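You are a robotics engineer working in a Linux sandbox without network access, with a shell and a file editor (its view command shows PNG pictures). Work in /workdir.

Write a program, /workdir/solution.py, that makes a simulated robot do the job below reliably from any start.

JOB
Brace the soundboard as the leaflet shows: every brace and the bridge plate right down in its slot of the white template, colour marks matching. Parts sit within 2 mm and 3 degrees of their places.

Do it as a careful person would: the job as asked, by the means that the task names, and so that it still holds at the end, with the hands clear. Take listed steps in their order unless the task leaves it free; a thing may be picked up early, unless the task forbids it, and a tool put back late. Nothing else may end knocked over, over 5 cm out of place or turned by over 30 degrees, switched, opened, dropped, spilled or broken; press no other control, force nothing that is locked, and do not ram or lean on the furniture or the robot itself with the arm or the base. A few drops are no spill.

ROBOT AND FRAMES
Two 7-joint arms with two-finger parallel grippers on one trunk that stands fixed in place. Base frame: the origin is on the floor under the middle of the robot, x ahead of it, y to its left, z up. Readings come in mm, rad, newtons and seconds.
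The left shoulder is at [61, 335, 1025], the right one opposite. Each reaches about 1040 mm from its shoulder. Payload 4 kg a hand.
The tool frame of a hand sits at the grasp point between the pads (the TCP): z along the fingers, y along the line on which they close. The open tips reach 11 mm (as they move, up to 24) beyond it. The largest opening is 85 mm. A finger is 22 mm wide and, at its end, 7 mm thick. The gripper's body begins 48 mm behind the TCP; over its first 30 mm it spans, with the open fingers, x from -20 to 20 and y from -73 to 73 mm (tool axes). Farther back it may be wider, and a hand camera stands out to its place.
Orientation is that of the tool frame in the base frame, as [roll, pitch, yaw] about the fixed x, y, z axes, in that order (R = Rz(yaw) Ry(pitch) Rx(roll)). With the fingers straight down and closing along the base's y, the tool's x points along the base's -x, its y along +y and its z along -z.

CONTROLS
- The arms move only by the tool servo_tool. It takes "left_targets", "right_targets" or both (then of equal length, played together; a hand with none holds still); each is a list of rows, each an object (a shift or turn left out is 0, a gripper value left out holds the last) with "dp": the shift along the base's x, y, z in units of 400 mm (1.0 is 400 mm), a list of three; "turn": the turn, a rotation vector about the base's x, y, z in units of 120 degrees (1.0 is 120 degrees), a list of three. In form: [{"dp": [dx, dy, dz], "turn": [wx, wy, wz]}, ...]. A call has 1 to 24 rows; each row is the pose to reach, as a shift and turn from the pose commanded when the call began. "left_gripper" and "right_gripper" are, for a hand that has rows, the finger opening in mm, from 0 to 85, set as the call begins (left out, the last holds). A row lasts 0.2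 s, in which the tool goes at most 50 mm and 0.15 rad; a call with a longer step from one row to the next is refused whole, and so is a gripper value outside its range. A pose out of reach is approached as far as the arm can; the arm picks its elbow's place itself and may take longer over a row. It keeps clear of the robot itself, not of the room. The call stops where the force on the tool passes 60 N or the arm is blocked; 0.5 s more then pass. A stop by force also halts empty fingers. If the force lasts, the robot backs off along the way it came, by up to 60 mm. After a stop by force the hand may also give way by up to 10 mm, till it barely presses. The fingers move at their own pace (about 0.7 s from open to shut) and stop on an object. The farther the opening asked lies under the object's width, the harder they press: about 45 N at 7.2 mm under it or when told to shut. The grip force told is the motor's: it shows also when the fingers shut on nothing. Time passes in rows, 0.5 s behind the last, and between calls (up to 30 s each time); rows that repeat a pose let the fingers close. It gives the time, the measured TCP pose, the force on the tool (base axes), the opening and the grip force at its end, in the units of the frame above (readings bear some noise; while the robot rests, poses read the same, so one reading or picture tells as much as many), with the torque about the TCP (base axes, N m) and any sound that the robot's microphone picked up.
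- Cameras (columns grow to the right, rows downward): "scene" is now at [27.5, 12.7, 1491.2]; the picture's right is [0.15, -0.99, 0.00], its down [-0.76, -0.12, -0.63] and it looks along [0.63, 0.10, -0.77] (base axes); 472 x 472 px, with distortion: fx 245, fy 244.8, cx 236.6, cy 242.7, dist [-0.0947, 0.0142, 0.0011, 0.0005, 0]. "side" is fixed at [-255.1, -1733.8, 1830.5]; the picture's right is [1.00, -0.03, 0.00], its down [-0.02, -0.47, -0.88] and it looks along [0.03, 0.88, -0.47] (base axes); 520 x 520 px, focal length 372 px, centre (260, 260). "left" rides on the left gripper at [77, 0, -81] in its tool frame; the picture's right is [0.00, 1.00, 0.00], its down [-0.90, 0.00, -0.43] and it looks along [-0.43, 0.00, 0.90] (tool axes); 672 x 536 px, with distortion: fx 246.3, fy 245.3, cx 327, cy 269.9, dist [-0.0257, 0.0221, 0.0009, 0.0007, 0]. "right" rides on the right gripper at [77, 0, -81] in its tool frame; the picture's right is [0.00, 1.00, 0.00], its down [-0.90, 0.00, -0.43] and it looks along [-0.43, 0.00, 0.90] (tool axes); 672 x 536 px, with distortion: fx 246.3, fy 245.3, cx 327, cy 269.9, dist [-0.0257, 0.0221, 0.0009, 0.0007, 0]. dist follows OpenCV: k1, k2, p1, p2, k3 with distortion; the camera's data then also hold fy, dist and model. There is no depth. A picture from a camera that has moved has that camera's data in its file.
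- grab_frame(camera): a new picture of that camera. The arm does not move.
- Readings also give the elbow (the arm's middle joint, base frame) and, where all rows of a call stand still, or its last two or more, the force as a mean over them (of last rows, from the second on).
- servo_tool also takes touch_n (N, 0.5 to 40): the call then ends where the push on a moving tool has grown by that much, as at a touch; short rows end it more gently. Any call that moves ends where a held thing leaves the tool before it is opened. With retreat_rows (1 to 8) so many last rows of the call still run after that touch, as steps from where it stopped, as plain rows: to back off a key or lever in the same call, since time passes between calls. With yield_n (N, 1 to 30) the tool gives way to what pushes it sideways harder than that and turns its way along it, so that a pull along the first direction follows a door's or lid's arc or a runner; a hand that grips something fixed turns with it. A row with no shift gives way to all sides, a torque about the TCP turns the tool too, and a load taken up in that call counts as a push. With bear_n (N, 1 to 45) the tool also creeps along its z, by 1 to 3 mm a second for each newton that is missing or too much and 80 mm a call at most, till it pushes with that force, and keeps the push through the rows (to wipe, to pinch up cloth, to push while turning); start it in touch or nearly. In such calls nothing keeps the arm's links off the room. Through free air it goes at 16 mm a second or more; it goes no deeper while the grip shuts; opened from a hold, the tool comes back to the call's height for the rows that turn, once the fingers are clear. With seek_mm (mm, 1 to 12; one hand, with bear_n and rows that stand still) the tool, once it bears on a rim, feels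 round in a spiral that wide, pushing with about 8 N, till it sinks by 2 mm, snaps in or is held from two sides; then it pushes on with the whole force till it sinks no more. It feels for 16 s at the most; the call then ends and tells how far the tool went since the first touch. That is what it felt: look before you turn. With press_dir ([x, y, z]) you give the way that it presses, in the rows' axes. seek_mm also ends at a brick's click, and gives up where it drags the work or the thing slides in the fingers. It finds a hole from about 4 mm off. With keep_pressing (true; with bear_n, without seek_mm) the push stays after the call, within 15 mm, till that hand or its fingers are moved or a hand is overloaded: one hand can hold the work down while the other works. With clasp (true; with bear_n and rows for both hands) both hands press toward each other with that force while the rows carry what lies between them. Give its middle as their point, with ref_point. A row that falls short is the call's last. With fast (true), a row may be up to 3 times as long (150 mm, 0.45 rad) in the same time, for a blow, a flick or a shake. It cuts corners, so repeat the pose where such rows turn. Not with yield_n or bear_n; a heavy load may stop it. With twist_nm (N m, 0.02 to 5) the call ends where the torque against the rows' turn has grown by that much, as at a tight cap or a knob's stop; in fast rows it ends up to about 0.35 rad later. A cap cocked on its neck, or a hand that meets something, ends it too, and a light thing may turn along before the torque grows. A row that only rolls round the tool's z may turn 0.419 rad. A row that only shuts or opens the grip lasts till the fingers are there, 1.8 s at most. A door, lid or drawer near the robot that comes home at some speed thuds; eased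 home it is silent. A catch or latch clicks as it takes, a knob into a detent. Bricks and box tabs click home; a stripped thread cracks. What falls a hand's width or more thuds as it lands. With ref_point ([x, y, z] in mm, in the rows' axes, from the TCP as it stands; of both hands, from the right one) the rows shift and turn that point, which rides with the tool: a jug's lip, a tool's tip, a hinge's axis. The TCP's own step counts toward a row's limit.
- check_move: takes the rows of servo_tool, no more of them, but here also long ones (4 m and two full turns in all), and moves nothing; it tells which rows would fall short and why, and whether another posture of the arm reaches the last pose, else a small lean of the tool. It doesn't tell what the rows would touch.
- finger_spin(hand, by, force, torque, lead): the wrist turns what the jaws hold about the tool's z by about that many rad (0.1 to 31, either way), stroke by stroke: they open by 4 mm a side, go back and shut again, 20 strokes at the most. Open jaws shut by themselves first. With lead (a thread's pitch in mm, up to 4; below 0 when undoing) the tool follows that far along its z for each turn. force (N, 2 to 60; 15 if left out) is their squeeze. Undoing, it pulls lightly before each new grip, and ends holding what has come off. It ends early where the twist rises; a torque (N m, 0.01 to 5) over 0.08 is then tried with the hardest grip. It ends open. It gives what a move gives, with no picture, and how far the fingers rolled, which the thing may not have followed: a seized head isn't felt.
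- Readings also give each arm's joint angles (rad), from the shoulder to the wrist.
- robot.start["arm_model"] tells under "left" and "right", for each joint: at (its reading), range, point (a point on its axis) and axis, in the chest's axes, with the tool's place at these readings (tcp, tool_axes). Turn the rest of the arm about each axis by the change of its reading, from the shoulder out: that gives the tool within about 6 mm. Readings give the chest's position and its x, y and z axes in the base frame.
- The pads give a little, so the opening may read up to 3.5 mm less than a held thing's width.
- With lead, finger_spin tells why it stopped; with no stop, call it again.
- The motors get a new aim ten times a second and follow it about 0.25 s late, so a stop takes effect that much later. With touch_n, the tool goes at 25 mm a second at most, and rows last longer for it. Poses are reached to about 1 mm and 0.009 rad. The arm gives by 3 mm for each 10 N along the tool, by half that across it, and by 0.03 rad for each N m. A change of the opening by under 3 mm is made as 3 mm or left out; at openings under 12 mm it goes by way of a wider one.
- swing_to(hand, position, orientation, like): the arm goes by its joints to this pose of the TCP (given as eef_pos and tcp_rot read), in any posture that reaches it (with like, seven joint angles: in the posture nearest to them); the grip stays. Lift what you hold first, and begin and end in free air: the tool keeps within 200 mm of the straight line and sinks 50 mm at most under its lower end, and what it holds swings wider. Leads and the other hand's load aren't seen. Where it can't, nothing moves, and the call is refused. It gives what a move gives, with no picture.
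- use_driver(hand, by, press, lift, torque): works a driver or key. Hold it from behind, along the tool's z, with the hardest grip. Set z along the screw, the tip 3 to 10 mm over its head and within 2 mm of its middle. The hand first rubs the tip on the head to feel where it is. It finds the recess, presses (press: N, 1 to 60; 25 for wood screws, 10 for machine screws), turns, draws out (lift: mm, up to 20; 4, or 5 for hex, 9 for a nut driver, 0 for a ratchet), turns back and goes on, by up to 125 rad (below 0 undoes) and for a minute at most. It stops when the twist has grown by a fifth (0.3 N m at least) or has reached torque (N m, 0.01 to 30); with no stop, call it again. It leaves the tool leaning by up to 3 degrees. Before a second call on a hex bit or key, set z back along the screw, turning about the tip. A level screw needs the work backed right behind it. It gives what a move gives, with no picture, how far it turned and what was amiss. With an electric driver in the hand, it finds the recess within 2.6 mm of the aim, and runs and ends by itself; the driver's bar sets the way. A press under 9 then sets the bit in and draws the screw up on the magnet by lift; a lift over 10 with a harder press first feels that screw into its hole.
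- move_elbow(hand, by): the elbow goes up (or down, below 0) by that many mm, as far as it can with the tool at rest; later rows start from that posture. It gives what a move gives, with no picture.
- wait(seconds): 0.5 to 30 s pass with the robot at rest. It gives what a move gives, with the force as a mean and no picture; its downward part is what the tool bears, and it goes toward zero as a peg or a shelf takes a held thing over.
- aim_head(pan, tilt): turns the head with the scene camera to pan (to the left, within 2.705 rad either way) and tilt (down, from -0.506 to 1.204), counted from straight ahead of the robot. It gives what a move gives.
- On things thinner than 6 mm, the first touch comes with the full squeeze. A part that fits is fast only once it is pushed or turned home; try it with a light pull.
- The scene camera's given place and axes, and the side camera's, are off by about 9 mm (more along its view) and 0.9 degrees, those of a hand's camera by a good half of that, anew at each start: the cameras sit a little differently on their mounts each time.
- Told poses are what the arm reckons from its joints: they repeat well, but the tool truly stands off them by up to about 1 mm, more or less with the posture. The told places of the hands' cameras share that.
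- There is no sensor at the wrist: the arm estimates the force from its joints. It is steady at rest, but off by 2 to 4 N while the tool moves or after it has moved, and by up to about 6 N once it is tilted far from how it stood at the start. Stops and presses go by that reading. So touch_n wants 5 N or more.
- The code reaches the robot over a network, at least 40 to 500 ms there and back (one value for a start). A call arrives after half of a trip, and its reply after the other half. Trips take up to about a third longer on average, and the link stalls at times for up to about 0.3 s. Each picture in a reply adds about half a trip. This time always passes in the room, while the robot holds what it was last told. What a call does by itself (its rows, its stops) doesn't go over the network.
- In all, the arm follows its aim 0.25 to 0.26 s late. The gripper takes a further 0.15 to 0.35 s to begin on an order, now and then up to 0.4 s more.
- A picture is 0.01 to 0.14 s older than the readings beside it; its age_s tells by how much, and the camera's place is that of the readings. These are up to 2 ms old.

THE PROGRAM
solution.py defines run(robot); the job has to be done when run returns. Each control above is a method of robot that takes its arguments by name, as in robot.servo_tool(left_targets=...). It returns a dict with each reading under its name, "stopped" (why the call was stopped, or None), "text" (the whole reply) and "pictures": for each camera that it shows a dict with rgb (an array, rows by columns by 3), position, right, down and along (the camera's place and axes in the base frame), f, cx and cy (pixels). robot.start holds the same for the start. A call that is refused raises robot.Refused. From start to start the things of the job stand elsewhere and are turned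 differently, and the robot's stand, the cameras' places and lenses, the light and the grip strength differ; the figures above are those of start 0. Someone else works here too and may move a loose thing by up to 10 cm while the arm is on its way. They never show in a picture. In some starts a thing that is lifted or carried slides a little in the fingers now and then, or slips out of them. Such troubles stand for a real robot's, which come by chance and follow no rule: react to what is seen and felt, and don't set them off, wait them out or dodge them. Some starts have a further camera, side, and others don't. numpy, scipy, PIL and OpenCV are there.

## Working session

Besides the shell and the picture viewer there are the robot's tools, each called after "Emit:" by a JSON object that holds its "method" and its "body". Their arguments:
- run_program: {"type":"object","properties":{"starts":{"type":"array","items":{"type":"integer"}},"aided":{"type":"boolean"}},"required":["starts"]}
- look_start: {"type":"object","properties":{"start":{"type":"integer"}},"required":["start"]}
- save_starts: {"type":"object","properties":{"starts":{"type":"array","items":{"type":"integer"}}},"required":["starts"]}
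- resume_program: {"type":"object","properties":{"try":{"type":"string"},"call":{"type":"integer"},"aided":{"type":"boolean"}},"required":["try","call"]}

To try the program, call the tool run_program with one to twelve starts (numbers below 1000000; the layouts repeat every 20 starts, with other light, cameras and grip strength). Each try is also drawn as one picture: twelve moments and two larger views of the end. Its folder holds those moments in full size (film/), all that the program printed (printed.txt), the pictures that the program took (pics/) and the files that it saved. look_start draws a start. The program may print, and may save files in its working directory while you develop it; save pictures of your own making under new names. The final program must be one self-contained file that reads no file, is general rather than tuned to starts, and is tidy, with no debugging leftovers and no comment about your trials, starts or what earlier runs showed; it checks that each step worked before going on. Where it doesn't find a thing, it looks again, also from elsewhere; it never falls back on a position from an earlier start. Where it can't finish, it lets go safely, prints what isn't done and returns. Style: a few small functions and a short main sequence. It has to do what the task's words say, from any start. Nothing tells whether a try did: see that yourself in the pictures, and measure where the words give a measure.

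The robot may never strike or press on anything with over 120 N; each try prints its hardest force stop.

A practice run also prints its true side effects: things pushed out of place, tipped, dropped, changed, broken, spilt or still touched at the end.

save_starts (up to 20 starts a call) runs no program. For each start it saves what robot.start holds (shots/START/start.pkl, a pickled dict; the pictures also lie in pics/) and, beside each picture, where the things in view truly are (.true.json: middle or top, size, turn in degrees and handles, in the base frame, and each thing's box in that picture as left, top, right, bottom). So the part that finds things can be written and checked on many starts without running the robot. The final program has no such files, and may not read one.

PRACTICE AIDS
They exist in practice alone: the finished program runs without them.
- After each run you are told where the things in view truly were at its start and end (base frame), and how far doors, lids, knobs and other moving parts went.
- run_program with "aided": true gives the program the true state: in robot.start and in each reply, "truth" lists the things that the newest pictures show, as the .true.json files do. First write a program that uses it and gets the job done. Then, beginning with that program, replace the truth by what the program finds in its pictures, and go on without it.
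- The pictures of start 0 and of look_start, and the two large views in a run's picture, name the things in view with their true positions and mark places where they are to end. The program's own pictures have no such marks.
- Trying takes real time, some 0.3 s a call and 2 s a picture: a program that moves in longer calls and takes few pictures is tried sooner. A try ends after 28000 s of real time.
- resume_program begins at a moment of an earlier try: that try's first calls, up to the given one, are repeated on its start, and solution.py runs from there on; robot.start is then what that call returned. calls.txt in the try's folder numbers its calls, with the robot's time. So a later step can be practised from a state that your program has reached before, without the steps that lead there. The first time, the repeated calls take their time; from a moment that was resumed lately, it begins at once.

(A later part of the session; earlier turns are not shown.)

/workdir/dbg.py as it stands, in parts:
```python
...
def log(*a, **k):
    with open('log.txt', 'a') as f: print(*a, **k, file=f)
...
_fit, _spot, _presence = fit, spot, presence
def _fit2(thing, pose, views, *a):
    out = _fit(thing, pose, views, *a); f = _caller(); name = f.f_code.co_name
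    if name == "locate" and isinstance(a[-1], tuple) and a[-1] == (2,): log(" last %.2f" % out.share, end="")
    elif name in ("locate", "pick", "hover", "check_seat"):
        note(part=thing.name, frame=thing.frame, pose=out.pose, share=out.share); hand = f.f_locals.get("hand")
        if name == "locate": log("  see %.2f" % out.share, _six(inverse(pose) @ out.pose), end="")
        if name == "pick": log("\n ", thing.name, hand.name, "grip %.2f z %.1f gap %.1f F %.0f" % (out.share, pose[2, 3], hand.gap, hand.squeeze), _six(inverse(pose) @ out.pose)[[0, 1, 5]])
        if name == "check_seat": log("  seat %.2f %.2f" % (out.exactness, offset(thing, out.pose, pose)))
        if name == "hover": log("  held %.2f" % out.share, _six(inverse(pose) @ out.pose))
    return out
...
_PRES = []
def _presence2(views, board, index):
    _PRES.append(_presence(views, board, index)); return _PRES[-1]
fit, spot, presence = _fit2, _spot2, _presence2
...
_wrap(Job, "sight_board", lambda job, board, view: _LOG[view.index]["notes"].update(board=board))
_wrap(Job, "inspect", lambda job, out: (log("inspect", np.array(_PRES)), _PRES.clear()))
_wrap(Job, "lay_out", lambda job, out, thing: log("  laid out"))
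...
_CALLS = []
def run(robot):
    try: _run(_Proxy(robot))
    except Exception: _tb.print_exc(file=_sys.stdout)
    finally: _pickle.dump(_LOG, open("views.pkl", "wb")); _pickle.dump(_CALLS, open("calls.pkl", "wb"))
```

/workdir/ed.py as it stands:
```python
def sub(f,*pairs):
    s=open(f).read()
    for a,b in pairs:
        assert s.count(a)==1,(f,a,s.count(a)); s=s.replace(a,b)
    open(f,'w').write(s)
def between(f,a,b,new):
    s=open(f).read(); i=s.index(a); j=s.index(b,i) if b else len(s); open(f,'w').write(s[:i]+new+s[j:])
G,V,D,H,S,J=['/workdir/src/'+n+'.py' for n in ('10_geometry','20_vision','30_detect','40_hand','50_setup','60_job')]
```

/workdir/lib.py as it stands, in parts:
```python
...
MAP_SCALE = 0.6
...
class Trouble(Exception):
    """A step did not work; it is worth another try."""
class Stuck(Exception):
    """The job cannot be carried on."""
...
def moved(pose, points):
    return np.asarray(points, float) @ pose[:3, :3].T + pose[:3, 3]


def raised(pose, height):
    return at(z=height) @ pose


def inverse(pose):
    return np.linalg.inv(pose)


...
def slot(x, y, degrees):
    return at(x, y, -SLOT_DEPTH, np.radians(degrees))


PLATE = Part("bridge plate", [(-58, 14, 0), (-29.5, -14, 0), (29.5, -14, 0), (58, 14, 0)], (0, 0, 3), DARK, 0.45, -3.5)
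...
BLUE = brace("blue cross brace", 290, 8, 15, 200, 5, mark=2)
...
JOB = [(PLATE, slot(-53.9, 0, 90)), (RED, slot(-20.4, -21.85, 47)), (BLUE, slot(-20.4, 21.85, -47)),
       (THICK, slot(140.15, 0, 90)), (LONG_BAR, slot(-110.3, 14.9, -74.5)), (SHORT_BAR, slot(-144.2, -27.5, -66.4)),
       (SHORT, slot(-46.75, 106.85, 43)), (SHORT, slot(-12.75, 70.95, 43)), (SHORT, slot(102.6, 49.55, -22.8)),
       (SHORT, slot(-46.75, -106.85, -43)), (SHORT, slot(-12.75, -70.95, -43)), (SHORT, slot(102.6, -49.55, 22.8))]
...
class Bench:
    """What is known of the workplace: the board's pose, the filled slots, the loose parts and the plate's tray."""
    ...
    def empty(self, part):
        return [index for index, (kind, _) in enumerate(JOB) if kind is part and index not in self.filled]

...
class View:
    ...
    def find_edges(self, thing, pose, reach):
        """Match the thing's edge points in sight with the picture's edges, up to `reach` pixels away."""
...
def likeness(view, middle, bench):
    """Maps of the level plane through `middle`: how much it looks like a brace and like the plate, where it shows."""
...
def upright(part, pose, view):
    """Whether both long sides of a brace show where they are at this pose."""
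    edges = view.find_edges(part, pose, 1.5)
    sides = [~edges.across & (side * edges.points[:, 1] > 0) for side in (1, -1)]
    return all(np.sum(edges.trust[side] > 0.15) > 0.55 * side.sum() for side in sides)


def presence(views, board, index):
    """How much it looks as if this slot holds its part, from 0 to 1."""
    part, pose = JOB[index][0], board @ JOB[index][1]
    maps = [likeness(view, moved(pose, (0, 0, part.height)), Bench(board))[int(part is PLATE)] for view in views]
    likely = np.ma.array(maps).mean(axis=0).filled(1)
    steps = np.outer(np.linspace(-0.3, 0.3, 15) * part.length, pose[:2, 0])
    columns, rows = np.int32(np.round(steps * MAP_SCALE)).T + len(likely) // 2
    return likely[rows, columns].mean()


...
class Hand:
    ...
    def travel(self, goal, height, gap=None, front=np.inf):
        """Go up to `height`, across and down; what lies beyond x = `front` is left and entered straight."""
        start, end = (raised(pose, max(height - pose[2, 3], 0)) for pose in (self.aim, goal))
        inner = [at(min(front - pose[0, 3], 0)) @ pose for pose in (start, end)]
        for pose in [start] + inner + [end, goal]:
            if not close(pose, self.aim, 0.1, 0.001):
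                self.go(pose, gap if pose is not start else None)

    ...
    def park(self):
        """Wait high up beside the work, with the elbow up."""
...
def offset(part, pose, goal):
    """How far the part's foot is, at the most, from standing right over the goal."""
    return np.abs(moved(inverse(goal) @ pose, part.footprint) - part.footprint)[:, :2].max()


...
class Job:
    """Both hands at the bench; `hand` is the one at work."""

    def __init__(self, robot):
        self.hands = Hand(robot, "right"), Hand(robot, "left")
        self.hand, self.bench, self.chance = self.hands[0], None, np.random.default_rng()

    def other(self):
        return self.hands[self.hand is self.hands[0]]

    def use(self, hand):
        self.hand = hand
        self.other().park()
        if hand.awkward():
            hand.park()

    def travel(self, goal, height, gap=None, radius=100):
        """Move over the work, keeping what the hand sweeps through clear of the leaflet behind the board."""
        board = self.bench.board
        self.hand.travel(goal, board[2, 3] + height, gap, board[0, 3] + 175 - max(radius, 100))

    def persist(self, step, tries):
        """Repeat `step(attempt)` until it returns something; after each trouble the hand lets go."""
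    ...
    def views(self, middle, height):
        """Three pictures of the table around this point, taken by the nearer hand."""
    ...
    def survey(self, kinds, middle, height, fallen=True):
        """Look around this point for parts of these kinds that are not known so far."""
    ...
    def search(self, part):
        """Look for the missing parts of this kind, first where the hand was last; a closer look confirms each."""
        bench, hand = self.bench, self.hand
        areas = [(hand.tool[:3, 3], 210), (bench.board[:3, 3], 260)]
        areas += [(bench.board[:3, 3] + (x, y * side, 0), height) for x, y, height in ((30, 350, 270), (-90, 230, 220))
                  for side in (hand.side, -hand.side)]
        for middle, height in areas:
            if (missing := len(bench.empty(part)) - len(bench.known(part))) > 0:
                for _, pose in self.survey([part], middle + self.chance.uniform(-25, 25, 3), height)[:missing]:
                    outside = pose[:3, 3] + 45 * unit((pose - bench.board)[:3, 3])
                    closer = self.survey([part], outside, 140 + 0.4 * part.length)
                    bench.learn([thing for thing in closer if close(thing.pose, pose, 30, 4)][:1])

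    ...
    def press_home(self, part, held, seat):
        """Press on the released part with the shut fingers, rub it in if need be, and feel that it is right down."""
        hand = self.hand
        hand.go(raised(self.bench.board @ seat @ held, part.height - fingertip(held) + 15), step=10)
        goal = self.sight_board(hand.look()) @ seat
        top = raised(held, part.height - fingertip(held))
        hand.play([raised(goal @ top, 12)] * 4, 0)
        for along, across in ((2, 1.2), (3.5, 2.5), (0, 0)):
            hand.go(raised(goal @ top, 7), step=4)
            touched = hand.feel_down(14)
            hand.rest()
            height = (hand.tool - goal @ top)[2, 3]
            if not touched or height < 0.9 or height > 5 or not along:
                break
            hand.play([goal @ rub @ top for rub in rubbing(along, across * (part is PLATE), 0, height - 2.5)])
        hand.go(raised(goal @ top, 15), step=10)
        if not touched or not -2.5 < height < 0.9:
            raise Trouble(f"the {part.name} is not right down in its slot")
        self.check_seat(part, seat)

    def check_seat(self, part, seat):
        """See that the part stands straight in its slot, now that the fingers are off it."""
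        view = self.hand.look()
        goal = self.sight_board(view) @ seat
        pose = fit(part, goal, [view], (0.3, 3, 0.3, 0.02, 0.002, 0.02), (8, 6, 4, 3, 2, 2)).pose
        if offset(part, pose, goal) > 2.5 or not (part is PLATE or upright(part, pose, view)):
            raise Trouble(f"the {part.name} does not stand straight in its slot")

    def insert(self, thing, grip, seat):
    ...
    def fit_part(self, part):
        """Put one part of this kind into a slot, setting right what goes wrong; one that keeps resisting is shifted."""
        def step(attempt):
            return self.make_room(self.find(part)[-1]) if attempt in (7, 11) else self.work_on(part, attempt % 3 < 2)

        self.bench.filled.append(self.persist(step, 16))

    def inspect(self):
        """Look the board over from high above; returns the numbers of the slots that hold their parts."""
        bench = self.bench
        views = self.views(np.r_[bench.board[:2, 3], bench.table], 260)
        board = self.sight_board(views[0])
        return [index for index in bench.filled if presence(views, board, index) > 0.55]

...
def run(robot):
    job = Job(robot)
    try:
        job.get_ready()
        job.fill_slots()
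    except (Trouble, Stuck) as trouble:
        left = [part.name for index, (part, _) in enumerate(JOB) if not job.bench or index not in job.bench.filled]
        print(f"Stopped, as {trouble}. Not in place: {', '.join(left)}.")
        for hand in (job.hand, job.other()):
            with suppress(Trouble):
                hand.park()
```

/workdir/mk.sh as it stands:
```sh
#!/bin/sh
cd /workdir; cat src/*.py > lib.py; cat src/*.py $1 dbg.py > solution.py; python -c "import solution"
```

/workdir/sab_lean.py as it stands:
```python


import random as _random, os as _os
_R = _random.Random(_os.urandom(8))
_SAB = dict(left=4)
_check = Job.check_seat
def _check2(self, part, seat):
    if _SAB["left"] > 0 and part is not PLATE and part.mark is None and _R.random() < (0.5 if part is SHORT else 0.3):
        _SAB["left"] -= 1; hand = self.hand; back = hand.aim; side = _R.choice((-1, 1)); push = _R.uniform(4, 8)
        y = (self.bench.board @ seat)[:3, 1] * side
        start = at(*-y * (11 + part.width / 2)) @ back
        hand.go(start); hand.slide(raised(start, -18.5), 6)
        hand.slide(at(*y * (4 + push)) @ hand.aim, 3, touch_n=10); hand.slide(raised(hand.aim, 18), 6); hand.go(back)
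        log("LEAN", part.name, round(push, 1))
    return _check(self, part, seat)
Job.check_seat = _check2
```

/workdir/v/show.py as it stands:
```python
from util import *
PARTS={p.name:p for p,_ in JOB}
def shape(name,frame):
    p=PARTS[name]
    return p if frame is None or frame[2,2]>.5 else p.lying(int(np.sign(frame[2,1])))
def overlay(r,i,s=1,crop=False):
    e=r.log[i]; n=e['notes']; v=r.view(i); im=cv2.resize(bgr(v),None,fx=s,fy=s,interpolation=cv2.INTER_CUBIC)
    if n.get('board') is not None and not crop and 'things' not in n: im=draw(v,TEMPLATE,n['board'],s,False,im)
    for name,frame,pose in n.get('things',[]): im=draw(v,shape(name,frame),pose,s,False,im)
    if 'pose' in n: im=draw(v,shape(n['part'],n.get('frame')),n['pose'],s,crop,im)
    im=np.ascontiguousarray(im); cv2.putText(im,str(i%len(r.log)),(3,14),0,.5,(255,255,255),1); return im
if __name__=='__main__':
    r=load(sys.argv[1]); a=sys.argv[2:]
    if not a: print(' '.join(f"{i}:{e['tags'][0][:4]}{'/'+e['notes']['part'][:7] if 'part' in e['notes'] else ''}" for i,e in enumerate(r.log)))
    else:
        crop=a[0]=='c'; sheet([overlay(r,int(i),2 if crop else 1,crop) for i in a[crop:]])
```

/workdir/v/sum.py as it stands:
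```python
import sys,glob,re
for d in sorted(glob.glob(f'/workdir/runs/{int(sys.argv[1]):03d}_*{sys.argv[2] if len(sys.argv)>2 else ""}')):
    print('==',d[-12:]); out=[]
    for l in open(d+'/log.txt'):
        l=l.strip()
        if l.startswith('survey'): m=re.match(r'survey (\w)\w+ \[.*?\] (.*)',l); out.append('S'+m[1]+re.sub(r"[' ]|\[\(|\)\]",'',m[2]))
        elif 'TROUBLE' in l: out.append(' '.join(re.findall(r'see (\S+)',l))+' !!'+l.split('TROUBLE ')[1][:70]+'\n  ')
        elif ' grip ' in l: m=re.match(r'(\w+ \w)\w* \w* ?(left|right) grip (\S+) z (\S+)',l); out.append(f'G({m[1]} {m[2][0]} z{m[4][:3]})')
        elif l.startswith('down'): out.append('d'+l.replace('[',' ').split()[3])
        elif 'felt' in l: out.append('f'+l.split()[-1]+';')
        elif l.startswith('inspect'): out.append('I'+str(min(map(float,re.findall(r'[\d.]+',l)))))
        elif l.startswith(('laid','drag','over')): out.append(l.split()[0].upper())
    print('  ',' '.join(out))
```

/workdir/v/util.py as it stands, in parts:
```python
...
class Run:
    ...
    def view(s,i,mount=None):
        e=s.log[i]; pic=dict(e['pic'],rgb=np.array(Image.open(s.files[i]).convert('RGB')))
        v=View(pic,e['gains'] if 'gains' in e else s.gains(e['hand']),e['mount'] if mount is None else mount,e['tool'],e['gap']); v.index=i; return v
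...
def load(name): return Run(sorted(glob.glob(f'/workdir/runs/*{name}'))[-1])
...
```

```bash
cd /workdir; python - <<'E'
from ed import *
between(D,'def presence(views',None,'''def presence(part, pose, view, board):
    """How much the colours on top look like the part's, from 0 to 1."""
    likely = likeness(view, moved(pose, (0, 0, part.height)), Bench(board))[int(part is PLATE)]
    steps = np.outer(np.linspace(-0.3, 0.3, 31) * part.length, pose[:2, 0])
    columns, rows = np.int32(np.round(steps * MAP_SCALE)).T + len(likely) // 2
    return np.ma.filled(likely[rows, columns].mean(), 0)
''')
sub(J,('''        self.check_seat(part, seat)

    def check_seat(self, part, seat):
        """See that the part stands straight in its slot, now that the fingers are off it."""
''','''        if not self.seated(part, seat):
            raise Trouble(f"the {part.name} does not stand straight in its slot")

    def seated(self, part, seat):
        """Whether the part is seen to stand straight in its slot, from close above."""
'''),
('''        if offset(part, pose, goal) > 2.5 or not (part is PLATE or upright(part, pose, view)):
            raise Trouble(f"the {part.name} does not stand straight in its slot")
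''','''        there = offset(part, pose, goal) < 2.5 and presence(part, pose, view, self.bench.board) > 0.45
        return bool(there and (part is PLATE or upright(part, pose, view)))
'''),
('''        self.bench.filled.append(self.persist(step, 16))
''','''        index = self.persist(step, 16)
        self.bench.filled.append(index)
        self.outlooks[index] = self.hand, inverse(self.bench.board) @ raised(self.hand.aim, 10)
'''),
('''    """Both hands at the bench; `hand` is the one at work."""''','''    """Both hands at the bench; `hand` is the one at work. `outlooks` holds how to look at each filled slot."""'''),
('''self.hand, self.bench, self.chance = self.hands[0], None, np.random.default_rng()''','''self.hand, self.bench, self.outlooks, self.chance = self.hands[0], None, {}, np.random.default_rng()'''),
('''        bench, hand = self.bench, self.hand
        areas = [(hand.tool[:3, 3], 210), ''','''        bench, hand, low = self.bench, self.hand, 140 + 0.4 * part.length
        areas = [(hand.tool[:3, 3], low), '''),
('''self.survey([part], outside, 140 + 0.4 * part.length)''','''self.survey([part], outside, low)'''),
('''        for hand in (job.hand, job.other()):
            with suppress(Trouble):
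                hand.park()
''','''    for hand in (job.hand, job.other()):
        with suppress(Trouble):
            hand.park()
'''))
between(J,'    def inspect(self):','def run(robot):','''    def revisit(self, index):
        """Look at a filled slot once more; tells whether its part is still seated."""
        hand, pose = self.outlooks[index]
        self.use(hand)
        self.travel(self.bench.board @ pose, 70, gap=0)
        return self.seated(*JOB[index])

    def inspect(self):
        """The number of the first slot found whose part is not seated any more, or None."""
        for index in sorted(self.bench.filled, key=lambda number: self.outlooks[number][0] is not self.hand):
            if not self.persist(lambda _: self.revisit(index), 3):
                return index
        return None

    def fill_slots(self):
        """Put in what is missing, in the leaflet's order, until a last look shows every slot filled."""
        for _ in range(5):
            for part, _ in JOB:
                if self.bench.empty(part):
                    self.fit_part(part)
            if (amiss := self.inspect()) is None:
                return
            self.bench.filled.remove(amiss)
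        raise Stuck("parts do not stay in their slots")


''')
sub('dbg.py',('"hover", "check_seat")','"hover", "seated")'),
('''        if name == "check_seat": log("  seat %.2f %.2f" % (out.exactness, offset(thing, out.pose, pose)))''',
'''        if name == "seated":
            E = views[0].find_edges(thing, out.pose, 1.5)
            log("  seat off %.2f sides %.2f" % (offset(thing, out.pose, pose), min((E.trust[~E.across & (s * E.points[:, 1] > 0)] > .15).mean() for s in (1, -1))), thing.name, end=" ")'''),
('''def _presence2(views, board, index):
    _PRES.append(_presence(views, board, index)); return _PRES[-1]''','''def _presence2(*a):
    _PRES.append(float(_presence(*a))); log("pres %.2f" % _PRES[-1]); return _PRES[-1]'''),
('''log("inspect", np.array(_PRES))''','''log("inspect", out, np.array(_PRES[-12:]))'''))
sub('sab_lean.py',('_check = Job.check_seat','_check = Job.seated'),('Job.check_seat = _check2','Job.seated = _check2'),('if _SAB["left"] > 0 and','if _SAB["left"] > 0 and len(self.bench.filled) < 12 and'))
sub('v/sum.py',('''out.append('I'+str(min(map(float,re.findall(r'[\\d.]+',l)))))''','''out.append('I'+l.split()[1])'''))
E
./mk.sh; cd v; cat > pres2.py <<'E'
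from show import *
r=load('035_start234')
for i,e in enumerate(r.log):
    if e['tags'][0]=='check_seat':
        n=e['notes']; print(n['part'],presence(PARTS[n['part']],n['pose'],r.view(i),n['board']), presence(BLUE,n['board']@JOB[2][1],r.view(i),n['board']))
E
python pres2.py
```

```text
bridge plate 1.0 0.0
red cross brace 1.0 0.0
blue cross brace 1.0 0.7333333333333333
thick upper brace 1.0 0.8709677419354839
long tone bar 1.0 1.0
short tone bar 1.0 1.0
short brace 1.0 0.9285714285714286
short brace 1.0 0.9354838709677419
short brace 1.0 1.0
short brace 1.0 1.0
short brace 1.0 0.9565217391304348
short brace 1.0 1.0
```

Emit:
{"method": "run_program", "body": {"starts": [251,257,220,222,223,224,225,226,229,233,235,239]}}

```text
start 251: the program ran to its end; ended at 992 s after 566 calls; force stops 0; side effects: none; picture: runs/036_start251/film.png
truly, at the start (base frame, mm): red-marked cross brace middle [535.0, 371.0, 747.0], turned -1.0 degrees; blue-marked cross brace middle [546.0, -166.0, 747.0], turned -3.0 degrees; thick upper brace middle [572.0, -223.0, 748.0], turned -8.0 degrees; long tone bar middle [497.0, 417.0, 747.0], turned 1.0 degrees; short tone bar middle [461.0, 473.0, 747.0], turned 157.0 degrees; short brace middle [640.0, 342.0, 745.0], turned -3.0 degrees; short brace middle [661.0, 407.0, 745.0], turned -4.0 degrees; short brace middle [653.0, 481.0, 745.0], turned -62.0 degrees; short brace middle [489.0, -310.0, 745.0], turned -5.0 degrees; short brace middle [401.0, -288.0, 745.0], turned 175.0 degrees; short brace middle [602.0, -299.0, 745.0], turned 30.0 degrees; rosewood bridge plate middle [794.0, -217.0, 759.0], turned -36.0 degrees; spruce soundboard middle [552.0, 91.0, 754.0], turned -90.0 degrees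; wing nut middle [557.0, 722.0, 759.0], turned -48.0 degrees; wing nut middle [602.0, 722.0, 759.0], turned -48.0 degrees
truly, at the end (base frame, mm): red-marked cross brace middle [530.0, 102.0, 770.0], turned -43.0 degrees; blue-marked cross brace middle [574.0, 103.0, 770.0], turned -137.0 degrees; thick upper brace middle [553.0, -58.0, 771.0], turned 0.0 degrees; long tone bar middle [566.0, 193.0, 769.0], turned 16.0 degrees; short tone bar middle [524.0, 226.0, 769.0], turned -156.0 degrees; short brace middle [660.0, 129.0, 768.0], turned -47.0 degrees; short brace middle [480.0, 95.0, 768.0], turned -133.0 degrees; short brace middle [446.0, 129.0, 768.0], turned -133.0 degrees; short brace middle [623.0, 96.0, 768.0], turned 133.0 degrees; short brace middle [602.0, -20.0, 768.0], turned -112.0 degrees; short brace middle [502.0, -20.0, 768.0], turned 112.0 degrees; rosewood bridge plate middle [552.0, 136.0, 764.0], turned -90.0 degrees; wing nut middle [557.0, 722.0, 759.0], turned -48.0 degrees; wing nut middle [602.0, 722.0, 759.0], turned -48.0 degrees; blue fret eraser middle [647.0, -630.0, 752.0], turned -97.0 degrees; wing nut middle [557.0, 780.0, 759.0], turned -70.0 degrees

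start 257: the program ran to its end; ended at 731 s after 554 calls; force stops 0; side effects: none; picture: runs/036_start257/film.png
truly, at the start (base frame, mm): red-marked cross brace middle [503.0, 231.0, 747.0], turned 2.0 degrees; blue-marked cross brace middle [495.0, -271.0, 747.0], turned -179.0 degrees; thick upper brace middle [421.0, -303.0, 748.0], turned -1.0 degrees; long tone bar middle [497.0, 327.0, 747.0], turned -134.0 degrees; short tone bar middle [644.0, 446.0, 747.0], turned 157.0 degrees; short brace middle [644.0, 284.0, 745.0], turned -26.0 degrees; short brace middle [628.0, 342.0, 745.0], turned 93.0 degrees; short brace middle [596.0, 376.0, 745.0], turned 104.0 degrees; short brace middle [501.0, -349.0, 745.0], turned 17.0 degrees; short brace middle [383.0, -416.0, 745.0], turned 119.0 degrees; short brace middle [384.0, -357.0, 745.0], turned -21.0 degrees; rosewood bridge plate middle [648.0, -390.0, 759.0], turned 13.0 degrees; spruce soundboard middle [502.0, -9.0, 754.0], turned -90.0 degrees; wing nut middle [507.0, 622.0, 759.0], turned -48.0 degrees; wing nut middle [552.0, 622.0, 759.0], turned -48.0 degrees; bridge plate rest middle [648.0, -390.0, 748.0], turned -77.0 degrees
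truly, at the end (base frame, mm): red-marked cross brace middle [480.0, 3.0, 770.0], turned -43.0 degrees; blue-marked cross brace middle [524.0, 2.0, 770.0], turned -137.0 degrees; thick upper brace middle [502.0, -158.0, 771.0], turned 0.0 degrees; long tone bar middle [518.0, 93.0, 769.0], turned 16.0 degrees; short tone bar middle [474.0, 126.0, 769.0], turned -156.0 degrees; short brace middle [452.0, -120.0, 768.0], turned -67.0 degrees; short brace middle [395.0, 29.0, 768.0], turned 47.0 degrees; short brace middle [432.0, -5.0, 768.0], turned -133.0 degrees; short brace middle [609.0, 28.0, 768.0], turned -47.0 degrees; short brace middle [573.0, -5.0, 768.0], turned 133.0 degrees; short brace middle [552.0, -121.0, 768.0], turned 67.0 degrees; rosewood bridge plate middle [503.0, 36.0, 764.0], turned -90.0 degrees; wing nut middle [507.0, 622.0, 759.0], turned -48.0 degrees; wing nut middle [507.0, 680.0, 759.0], turned -70.0 degrees; wing nut middle [552.0, 622.0, 759.0], turned -48.0 degrees; wing nut middle [552.0, 680.0, 759.0], turned -70.0 degrees

start 220: the program ran to its end; ended at 831 s after 615 calls; force stops 0; side effects: none; picture: runs/036_start220/film.png
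truly, at the start (base frame, mm): red-marked cross brace middle [627.0, 372.0, 747.0], turned 0.0 degrees; blue-marked cross brace middle [607.0, -166.0, 747.0], turned 7.0 degrees; thick upper brace middle [586.0, -222.0, 748.0], turned -4.0 degrees; long tone bar middle [533.0, 412.0, 747.0], turned 11.0 degrees; short tone bar middle [543.0, 461.0, 747.0], turned 10.0 degrees; short brace middle [816.0, 364.0, 745.0], turned 34.0 degrees; short brace middle [711.0, 473.0, 745.0], turned 16.0 degrees; short brace middle [668.0, 553.0, 745.0], turned 118.0 degrees; short brace middle [459.0, -300.0, 745.0], turned -19.0 degrees; short brace middle [661.0, -282.0, 745.0], turned 177.0 degrees; short brace middle [565.0, -323.0, 745.0], turned -21.0 degrees; rosewood bridge plate middle [735.0, -265.0, 759.0], turned -5.0 degrees; spruce soundboard middle [602.0, 91.0, 754.0], turned -90.0 degrees; bridge plate rest middle [735.0, -265.0, 748.0], turned -95.0 degrees; leaflet middle [901.0, -29.0, 873.0], turned -85.0 degrees
truly, at the end (base frame, mm): red-marked cross brace middle [579.0, 103.0, 770.0], turned -43.0 degrees; blue-marked cross brace middle [624.0, 102.0, 770.0], turned -137.0 degrees; thick upper brace middle [602.0, -58.0, 771.0], turned 180.0 degrees; long tone bar middle [616.0, 193.0, 769.0], turned -165.0 degrees; short tone bar middle [574.0, 226.0, 769.0], turned -156.0 degrees; short brace middle [496.0, 128.0, 770.0], turned -133.0 degrees; short brace middle [673.0, 95.0, 768.0], turned -47.0 degrees; short brace middle [651.0, -21.0, 768.0], turned 67.0 degrees; short brace middle [531.0, 95.0, 768.0], turned 47.0 degrees; short brace middle [552.0, -21.0, 768.0], turned -67.0 degrees; rosewood bridge plate middle [602.0, 136.0, 764.0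], turned -90.0 degrees; wing nut middle [607.0, 722.0, 759.0], turned -48.0 degrees; wing nut middle [652.0, 722.0, 759.0], turned -48.0 degrees; wing nut middle [607.0, 780.0, 759.0], turned -70.0 degrees; blue fret eraser middle [697.0, -630.0, 752.0], turned -97.0 degrees; wing nut middle [652.0, 780.0, 759.0], turned -70.0 degrees

start 222: the program ran to its end; ended at 708 s after 550 calls; force stops 0; side effects: none; picture: runs/036_start222/film.png
truly, at the start (base frame, mm): red-marked cross brace middle [513.0, 217.0, 747.0], turned -1.0 degrees; blue-marked cross brace middle [561.0, -313.0, 747.0], turned -8.0 degrees; thick upper brace middle [437.0, -371.0, 748.0], turned -9.0 degrees; long tone bar middle [526.0, 176.0, 747.0], turned 4.0 degrees; short tone bar middle [500.0, 253.0, 747.0], turned -4.0 degrees; short brace middle [521.0, 291.0, 745.0], turned 18.0 degrees; short brace middle [698.0, 243.0, 745.0], turned -19.0 degrees; short brace middle [579.0, 347.0, 745.0], turned 17.0 degrees; short brace middle [508.0, -474.0, 745.0], turned -17.0 degrees; short brace middle [333.0, -431.0, 745.0], turned -9.0 degrees; short brace middle [524.0, -416.0, 745.0], turned -15.0 degrees; rosewood bridge plate middle [636.0, -429.0, 759.0], turned 17.0 degrees; spruce soundboard middle [502.0, -59.0, 754.0], turned -90.0 degrees; leaflet middle [851.0, -180.0, 873.0], turned -97.0 degrees; bridge plate rest middle [636.0, -429.0, 748.0], turned -73.0 degrees
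truly, at the end (base frame, mm): red-marked cross brace middle [480.0, -48.0, 770.0], turned -43.0 degrees; blue-marked cross brace middle [524.0, -48.0, 770.0], turned -137.0 degrees; thick upper brace middle [501.0, -208.0, 771.0], turned 0.0 degrees; long tone bar middle [516.0, 43.0, 769.0], turned 16.0 degrees; short tone bar middle [474.0, 76.0, 769.0], turned -156.0 degrees; short brace middle [395.0, -21.0, 768.0], turned -133.0 degrees; short brace middle [430.0, -55.0, 768.0], turned -133.0 degrees; short brace middle [572.0, -55.0, 768.0], turned -47.0 degrees; short brace middle [452.0, -170.0, 768.0], turned 113.0 degrees; rosewood bridge plate middle [502.0, -14.0, 764.0], turned -90.0 degrees; wing nut middle [507.0, 572.0, 759.0], turned -48.0 degrees; wing nut middle [507.0, 630.0, 759.0], turned -70.0 degrees; wing nut middle [552.0, 572.0, 759.0], turned -48.0 degrees; wing nut middle [507.0, 688.0, 759.0], turned -55.0 degrees; wing nut middle [552.0, 630.0, 759.0], turned -70.0 degrees; wing nut board middle [552.0, 630.0, 750.0], turned -90.0 degrees

start 223: the program ran to its end; ended at 973 s after 643 calls; force stops 0; side effects: none; picture: runs/036_start223/film.png
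truly, at the start (base frame, mm): red-marked cross brace middle [411.0, 359.0, 747.0], turned 3.0 degrees; blue-marked cross brace middle [429.0, -166.0, 747.0], turned -4.0 degrees; thick upper brace middle [424.0, -222.0, 748.0], turned -8.0 degrees; long tone bar middle [661.0, 476.0, 747.0], turned -161.0 degrees; short tone bar middle [335.0, 460.0, 747.0], turned 111.0 degrees; short brace middle [631.0, 330.0, 745.0], turned -1.0 degrees; short brace middle [413.0, 472.0, 745.0], turned -28.0 degrees; short brace middle [594.0, 408.0, 745.0], turned -26.0 degrees; short brace middle [422.0, -319.0, 745.0], turned 2.0 degrees; short brace middle [323.0, -301.0, 745.0], turned 141.0 degrees; short brace middle [523.0, -303.0, 745.0], turned 6.0 degrees; rosewood bridge plate middle [691.0, -257.0, 759.0], turned 36.0 degrees; spruce soundboard middle [452.0, 91.0, 754.0], turned -90.0 degrees; wing nut middle [502.0, 722.0, 759.0], turned -48.0 degrees; wing nut middle [457.0, 722.0, 759.0], turned -48.0 degrees; brass locating pin middle [550.0, 752.0, 766.0], turned -90.0 degrees
truly, at the end (base frame, mm): red-marked cross brace middle [430.0, 103.0, 770.0], turned -43.0 degrees; blue-marked cross brace middle [474.0, 102.0, 770.0], turned -137.0 degrees; thick upper brace middle [452.0, -58.0, 771.0], turned 180.0 degrees; long tone bar middle [466.0, 193.0, 769.0], turned -164.0 degrees; short tone bar middle [424.0, 227.0, 769.0], turned 24.0 degrees; short brace middle [344.0, 129.0, 768.0], turned -133.0 degrees; short brace middle [559.0, 130.0, 768.0], turned 133.0 degrees; short brace middle [380.0, 95.0, 768.0], turned -133.0 degrees; short brace middle [523.0, 95.0, 768.0], turned -47.0 degrees; short brace middle [502.0, -21.0, 768.0], turned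 67.0 degrees; short brace middle [403.0, -21.0, 768.0], turned -67.0 degrees; rosewood bridge plate middle [452.0, 136.0, 764.0], turned -90.0 degrees; blue fret eraser middle [547.0, -630.0, 752.0], turned -97.0 degrees; wing nut middle [457.0, 722.0, 759.0], turned -48.0 degrees; wing nut middle [502.0, 722.0, 759.0], turned -48.0 degrees; brass slide middle [567.0, -715.0, 769.0], turned -90.0 degrees
Trouble: the left arm stopped: stopped in row 2 (left hand): the held thing left the tool; the commanded pose is now the measured one.
Trouble: the left arm stopped: stopped in row 2 (left hand): the held thing left the tool; the commanded pose is now the measured one.

start 224: the program ran to its end; ended at 942 s after 596 calls; force stops 0; side effects: none; picture: runs/036_start224/film.png
truly, at the start (base frame, mm): red-marked cross brace middle [569.0, 303.0, 747.0], turned -5.0 degrees; blue-marked cross brace middle [600.0, -191.0, 747.0], turned 0.0 degrees; thick upper brace middle [556.0, -255.0, 748.0], turned -12.0 degrees; long tone bar middle [508.0, 392.0, 747.0], turned -146.0 degrees; short tone bar middle [496.0, 480.0, 747.0], turned -166.0 degrees; short brace middle [795.0, 310.0, 745.0], turned 12.0 degrees; short brace middle [687.0, 383.0, 745.0], turned -101.0 degrees; short brace middle [810.0, 397.0, 745.0], turned 56.0 degrees; short brace middle [588.0, -367.0, 745.0], turned -10.0 degrees; short brace middle [464.0, -321.0, 745.0], turned -120.0 degrees; short brace middle [620.0, -319.0, 745.0], turned 37.0 degrees; rosewood bridge plate middle [719.0, -306.0, 759.0], turned 5.0 degrees; spruce soundboard middle [602.0, 41.0, 754.0], turned -90.0 degrees; wing nut middle [607.0, 672.0, 759.0], turned -48.0 degrees
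truly, at the end (base frame, mm): red-marked cross brace middle [580.0, 53.0, 770.0], turned -43.0 degrees; blue-marked cross brace middle [624.0, 52.0, 770.0], turned -137.0 degrees; thick upper brace middle [602.0, -108.0, 771.0], turned 180.0 degrees; long tone bar middle [616.0, 143.0, 769.0], turned 16.0 degrees; short tone bar middle [574.0, 177.0, 769.0], turned 23.0 degrees; short brace middle [673.0, 46.0, 768.0], turned -47.0 degrees; short brace middle [495.0, 79.0, 768.0], turned 47.0 degrees; short brace middle [552.0, -70.0, 768.0], turned 114.0 degrees; short brace middle [651.0, -71.0, 768.0], turned 67.0 degrees; short brace middle [531.0, 45.0, 768.0], turned -133.0 degrees; rosewood bridge plate middle [601.0, 87.0, 764.0], turned -90.0 degrees; wing nut middle [607.0, 672.0, 759.0], turned -48.0 degrees; wing nut middle [607.0, 730.0, 759.0], turned -70.0 degrees; wing nut middle [652.0, 672.0, 759.0], turned -48.0 degrees; wing nut middle [652.0, 730.0, 759.0], turned -70.0 degrees; wing nut middle [607.0, 788.0, 759.0], turned -55.0 degrees
Trouble: the left arm stopped: stopped in row 6 (left hand): the held thing left the tool; the commanded pose is now the measured one.

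start 225: the program ran to its end; ended at 806 s after 595 calls; force stops 0; side effects: none; picture: runs/036_start225/film.png
truly, at the start (base frame, mm): red-marked cross brace middle [451.0, 368.0, 747.0], turned -2.0 degrees; blue-marked cross brace middle [417.0, -153.0, 747.0], turned 2.0 degrees; thick upper brace middle [357.0, -206.0, 748.0], turned 12.0 degrees; long tone bar middle [436.0, 545.0, 747.0], turned 161.0 degrees; short tone bar middle [321.0, 484.0, 747.0], turned 81.0 degrees; short brace middle [584.0, 435.0, 745.0], turned -21.0 degrees; short brace middle [481.0, 442.0, 745.0], turned -66.0 degrees; short brace middle [568.0, 495.0, 745.0], turned -3.0 degrees; short brace middle [356.0, -313.0, 745.0], turned -30.0 degrees; short brace middle [329.0, -254.0, 745.0], turned -177.0 degrees; short brace middle [510.0, -241.0, 745.0], turned 5.0 degrees; rosewood bridge plate middle [598.0, -293.0, 759.0], turned 5.0 degrees; spruce soundboard middle [452.0, 91.0, 754.0], turned -90.0 degrees; wing nut middle [457.0, 722.0, 759.0], turned -48.0 degrees; wing nut middle [502.0, 722.0, 759.0], turned -48.0 degrees; brass locating pin middle [550.0, 752.0, 766.0], turned -90.0 degrees
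truly, at the end (base frame, mm): red-marked cross brace middle [431.0, 103.0, 770.0], turned -43.0 degrees; blue-marked cross brace middle [474.0, 103.0, 770.0], turned -137.0 degrees; thick upper brace middle [453.0, -58.0, 771.0], turned 0.0 degrees; long tone bar middle [466.0, 192.0, 769.0], turned 16.0 degrees; short tone bar middle [424.0, 226.0, 769.0], turned -156.0 degrees; short brace middle [345.0, 128.0, 768.0], turned -133.0 degrees; short brace middle [559.0, 129.0, 768.0], turned -47.0 degrees; short brace middle [523.0, 95.0, 768.0], turned -47.0 degrees; short brace middle [402.0, -20.0, 768.0], turned -67.0 degrees; short brace middle [502.0, -20.0, 768.0], turned -113.0 degrees; short brace middle [381.0, 95.0, 768.0], turned -133.0 degrees; rosewood bridge plate middle [453.0, 136.0, 764.0], turned -90.0 degrees; blue fret eraser middle [547.0, -630.0, 752.0], turned -97.0 degrees; wing nut middle [457.0, 722.0, 759.0], turned -48.0 degrees; wing nut middle [502.0, 722.0, 759.0], turned -48.0 degrees; brass slide middle [567.0, -715.0, 769.0], turned -90.0 degrees
Trouble: the right arm stopped: stopped in row 5 (right hand): the held thing left the tool; the commanded pose is now the measured one.

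start 226: the program ran to its end; ended at 956 s after 561 calls; force stops 0; side effects: none; picture: runs/036_start226/film.png
truly, at the start (base frame, mm): red-marked cross brace middle [583.0, 299.0, 747.0], turned 6.0 degrees; blue-marked cross brace middle [592.0, -199.0, 747.0], turned 4.0 degrees; thick upper brace middle [536.0, -282.0, 748.0], turned 2.0 degrees; long tone bar middle [527.0, 402.0, 747.0], turned -177.0 degrees; short tone bar middle [591.0, 491.0, 747.0], turned -123.0 degrees; short brace middle [671.0, 348.0, 745.0], turned -1.0 degrees; short brace middle [820.0, 376.0, 745.0], turned 41.0 degrees; short brace middle [731.0, 429.0, 745.0], turned -138.0 degrees; short brace middle [511.0, -349.0, 745.0], turned -37.0 degrees; short brace middle [470.0, -391.0, 745.0], turned -10.0 degrees; short brace middle [605.0, -367.0, 745.0], turned 19.0 degrees; rosewood bridge plate middle [714.0, -309.0, 759.0], turned 30.0 degrees; spruce soundboard middle [602.0, 41.0, 754.0], turned -90.0 degrees; wing nut middle [607.0, 672.0, 759.0], turned -48.0 degrees; wing nut middle [652.0, 672.0, 759.0], turned -48.0 degrees; brass locating pin middle [700.0, 702.0, 766.0], turned -90.0 degrees
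truly, at the end (base frame, mm): red-marked cross brace middle [580.0, 53.0, 770.0], turned -43.0 degrees; blue-marked cross brace middle [624.0, 53.0, 770.0], turned -137.0 degrees; thick upper brace middle [602.0, -108.0, 771.0], turned 0.0 degrees; long tone bar middle [616.0, 142.0, 769.0], turned 16.0 degrees; short tone bar middle [574.0, 177.0, 769.0], turned 24.0 degrees; short brace middle [495.0, 79.0, 768.0], turned -133.0 degrees; short brace middle [552.0, -71.0, 768.0], turned 113.0 degrees; short brace middle [652.0, -71.0, 768.0], turned 67.0 degrees; short brace middle [531.0, 45.0, 768.0], turned -133.0 degrees; rosewood bridge plate middle [602.0, 86.0, 764.0], turned -90.0 degrees; wing nut middle [607.0, 672.0, 759.0], turned -48.0 degrees; wing nut middle [607.0, 730.0, 759.0], turned -70.0 degrees; wing nut middle [652.0, 672.0, 759.0], turned -48.0 degrees; wing nut middle [652.0, 730.0, 759.0], turned -70.0 degrees; wing nut middle [607.0, 788.0, 759.0], turned -55.0 degrees; wing nut board middle [652.0, 730.0, 750.0], turned -90.0 degrees

start 229: the program ran to its end; ended at 859 s after 590 calls; force stops 0; side effects: none; picture: runs/036_start229/film.png
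truly, at the start (base frame, mm): red-marked cross brace middle [466.0, 296.0, 747.0], turned 2.0 degrees; blue-marked cross brace middle [532.0, -212.0, 747.0], turned -175.0 degrees; thick upper brace middle [474.0, -269.0, 748.0], turned -4.0 degrees; long tone bar middle [692.0, 292.0, 747.0], turned -95.0 degrees; short tone bar middle [512.0, 343.0, 747.0], turned -14.0 degrees; short brace middle [621.0, 340.0, 745.0], turned 176.0 degrees; short brace middle [522.0, 396.0, 745.0], turned 1.0 degrees; short brace middle [608.0, 425.0, 745.0], turned -151.0 degrees; short brace middle [503.0, -376.0, 745.0], turned -21.0 degrees; short brace middle [348.0, -345.0, 745.0], turned -104.0 degrees; short brace middle [566.0, -318.0, 745.0], turned 7.0 degrees; rosewood bridge plate middle [643.0, -325.0, 759.0], turned -1.0 degrees; spruce soundboard middle [502.0, 41.0, 754.0], turned -90.0 degrees; wing nut middle [507.0, 672.0, 759.0], turned -48.0 degrees; wing nut middle [552.0, 672.0, 759.0], turned -48.0 degrees; brass locating pin middle [600.0, 702.0, 766.0], turned -90.0 degrees
truly, at the end (base frame, mm): red-marked cross brace middle [481.0, 52.0, 770.0], turned -43.0 degrees; blue-marked cross brace middle [524.0, 53.0, 770.0], turned -137.0 degrees; thick upper brace middle [503.0, -108.0, 771.0], turned 0.0 degrees; long tone bar middle [517.0, 142.0, 769.0], turned -164.0 degrees; short tone bar middle [474.0, 176.0, 769.0], turned -156.0 degrees; short brace middle [394.0, 79.0, 768.0], turned 47.0 degrees; short brace middle [609.0, 79.0, 768.0], turned 133.0 degrees; short brace middle [431.0, 45.0, 768.0], turned 47.0 degrees; short brace middle [573.0, 44.0, 768.0], turned 133.0 degrees; short brace middle [551.0, -71.0, 768.0], turned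 67.0 degrees; short brace middle [452.0, -71.0, 768.0], turned -67.0 degrees; rosewood bridge plate middle [502.0, 86.0, 764.0], turned -90.0 degrees; wing nut middle [507.0, 672.0, 759.0], turned -48.0 degrees; wing nut middle [552.0, 672.0, 759.0], turned -48.0 degrees; wing nut middle [507.0, 730.0, 759.0], turned -70.0 degrees; wing nut middle [552.0, 730.0, 759.0], turned -70.0 degrees
Trouble: the right arm stopped: stopped in row 8 (right hand): the held thing left the tool; the commanded pose is now the measured one.

start 233: the program ran to its end; ended at 766 s after 569 calls; force stops 0; side effects: none; picture: runs/036_start233/film.png
truly, at the start (base frame, mm): red-marked cross brace middle [376.0, 410.0, 747.0], turned 1.0 degrees; blue-marked cross brace middle [394.0, -114.0, 747.0], turned 2.0 degrees; thick upper brace middle [350.0, -160.0, 748.0], turned -8.0 degrees; long tone bar middle [323.0, 472.0, 747.0], turned 2.0 degrees; short tone bar middle [284.0, 543.0, 747.0], turned 162.0 degrees; short brace middle [579.0, 428.0, 745.0], turned -33.0 degrees; short brace middle [490.0, 530.0, 745.0], turned 32.0 degrees; short brace middle [398.0, 571.0, 745.0], turned 103.0 degrees; short brace middle [309.0, -235.0, 745.0], turned -26.0 degrees; short brace middle [245.0, -258.0, 745.0], turned 4.0 degrees; short brace middle [450.0, -227.0, 745.0], turned 20.0 degrees; rosewood bridge plate middle [538.0, -248.0, 759.0], turned -3.0 degrees; spruce soundboard middle [402.0, 141.0, 754.0], turned -90.0 degrees; wing nut middle [452.0, 772.0, 759.0], turned -48.0 degrees; wing nut middle [407.0, 772.0, 759.0], turned -48.0 degrees; brass locating pin middle [500.0, 802.0, 766.0], turned -90.0 degrees
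truly, at the end (base frame, mm): red-marked cross brace middle [380.0, 152.0, 770.0], turned -43.0 degrees; blue-marked cross brace middle [424.0, 153.0, 770.0], turned -137.0 degrees; thick upper brace middle [402.0, -8.0, 771.0], turned 180.0 degrees; long tone bar middle [417.0, 243.0, 769.0], turned 16.0 degrees; short tone bar middle [374.0, 276.0, 769.0], turned -156.0 degrees; short brace middle [330.0, 145.0, 768.0], turned -133.0 degrees; short brace middle [473.0, 145.0, 768.0], turned -47.0 degrees; short brace middle [509.0, 179.0, 768.0], turned -47.0 degrees; short brace middle [451.0, 30.0, 768.0], turned 67.0 degrees; short brace middle [295.0, 179.0, 768.0], turned -133.0 degrees; short brace middle [353.0, 29.0, 768.0], turned 113.0 degrees; rosewood bridge plate middle [402.0, 186.0, 764.0], turned -90.0 degrees; blue fret eraser middle [497.0, -580.0, 752.0], turned -97.0 degrees; brass slide middle [517.0, -665.0, 769.0], turned -90.0 degrees; red pick tin middle [597.0, -595.0, 751.0], turned -82.0 degrees; wing nut middle [407.0, 772.0, 759.0], turned -48.0 degrees

start 235: the program ran to its end; ended at 849 s after 569 calls; force stops 0; side effects: none; picture: runs/036_start235/film.png
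truly, at the start (base frame, mm): red-marked cross brace middle [560.0, 246.0, 747.0], turned 9.0 degrees; blue-marked cross brace middle [510.0, -276.0, 747.0], turned 1.0 degrees; thick upper brace middle [467.0, -329.0, 748.0], turned 0.0 degrees; long tone bar middle [325.0, 317.0, 747.0], turned -88.0 degrees; short tone bar middle [452.0, 383.0, 747.0], turned -69.0 degrees; short brace middle [529.0, 309.0, 745.0], turned -19.0 degrees; short brace middle [603.0, 364.0, 745.0], turned -6.0 degrees; short brace middle [596.0, 452.0, 745.0], turned 31.0 degrees; short brace middle [382.0, -363.0, 745.0], turned -14.0 degrees; short brace middle [358.0, -432.0, 745.0], turned -2.0 degrees; short brace middle [479.0, -393.0, 745.0], turned 12.0 degrees; rosewood bridge plate middle [614.0, -364.0, 759.0], turned -9.0 degrees; spruce soundboard middle [502.0, -9.0, 754.0], turned -90.0 degrees; wing nut middle [507.0, 622.0, 759.0], turned -48.0 degrees; wing nut middle [552.0, 622.0, 759.0], turned -48.0 degrees; brass locating pin middle [600.0, 652.0, 766.0], turned -90.0 degrees
truly, at the end (base frame, mm): red-marked cross brace middle [480.0, 3.0, 770.0], turned -43.0 degrees; blue-marked cross brace middle [524.0, 3.0, 770.0], turned -137.0 degrees; thick upper brace middle [501.0, -158.0, 771.0], turned 180.0 degrees; long tone bar middle [516.0, 93.0, 769.0], turned 16.0 degrees; short tone bar middle [474.0, 126.0, 769.0], turned -156.0 degrees; short brace middle [609.0, 29.0, 768.0], turned -47.0 degrees; short brace middle [431.0, -5.0, 768.0], turned -133.0 degrees; short brace middle [395.0, 29.0, 768.0], turned -133.0 degrees; short brace middle [573.0, -4.0, 768.0], turned -47.0 degrees; short brace middle [551.0, -120.0, 768.0], turned 68.0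 degrees; short brace middle [453.0, -121.0, 768.0], turned 113.0 degrees; rosewood bridge plate middle [502.0, 36.0, 764.0], turned -90.0 degrees; wing nut middle [507.0, 622.0, 759.0], turned -48.0 degrees; wing nut middle [507.0, 680.0, 759.0], turned -70.0 degrees; wing nut middle [552.0, 622.0, 759.0], turned -48.0 degrees; wing nut middle [552.0, 680.0, 759.0], turned -70.0 degrees

start 239: the program ran to its end; ended at 806 s after 581 calls; force stops 0; side effects: none; picture: runs/036_start239/film.png
truly, at the start (base frame, mm): red-marked cross brace middle [509.0, 225.0, 747.0], turned -2.0 degrees; blue-marked cross brace middle [531.0, -263.0, 747.0], turned -10.0 degrees; thick upper brace middle [421.0, -326.0, 748.0], turned 5.0 degrees; long tone bar middle [470.0, 281.0, 747.0], turned 169.0 degrees; short tone bar middle [438.0, 441.0, 747.0], turned 43.0 degrees; short brace middle [728.0, 281.0, 745.0], turned -19.0 degrees; short brace middle [594.0, 328.0, 745.0], turned 96.0 degrees; short brace middle [597.0, 401.0, 745.0], turned -66.0 degrees; short brace middle [398.0, -365.0, 745.0], turned -14.0 degrees; short brace middle [468.0, -424.0, 745.0], turned -42.0 degrees; short brace middle [605.0, -359.0, 745.0], turned -31.0 degrees; rosewood bridge plate middle [705.0, -378.0, 759.0], turned -32.0 degrees; spruce soundboard middle [502.0, -9.0, 754.0], turned -90.0 degrees; wing nut middle [507.0, 622.0, 759.0], turned -48.0 degrees; wing nut middle [552.0, 622.0, 759.0], turned -48.0 degrees
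truly, at the end (base frame, mm): red-marked cross brace middle [480.0, 2.0, 770.0], turned -43.0 degrees; blue-marked cross brace middle [524.0, 2.0, 770.0], turned -137.0 degrees; thick upper brace middle [502.0, -158.0, 771.0], turned 0.0 degrees; long tone bar middle [517.0, 92.0, 769.0], turned 15.0 degrees; short tone bar middle [474.0, 126.0, 769.0], turned -156.0 degrees; short brace middle [452.0, -120.0, 768.0], turned -67.0 degrees; short brace middle [431.0, -5.0, 768.0], turned -134.0 degrees; short brace middle [395.0, 29.0, 768.0], turned 47.0 degrees; short brace middle [551.0, -121.0, 768.0], turned -113.0 degrees; short brace middle [573.0, -5.0, 768.0], turned -47.0 degrees; rosewood bridge plate middle [502.0, 36.0, 764.0], turned -90.0 degrees; wing nut middle [507.0, 622.0, 759.0], turned -48.0 degrees; wing nut middle [507.0, 680.0, 759.0], turned -70.0 degrees; wing nut middle [552.0, 622.0, 759.0], turned -48.0 degrees; wing nut middle [552.0, 680.0, 759.0], turned -70.0 degrees; wing nut middle [507.0, 738.0, 759.0], turned -55.0 degrees
Trouble: the red cross brace is no longer where it was seen.
```

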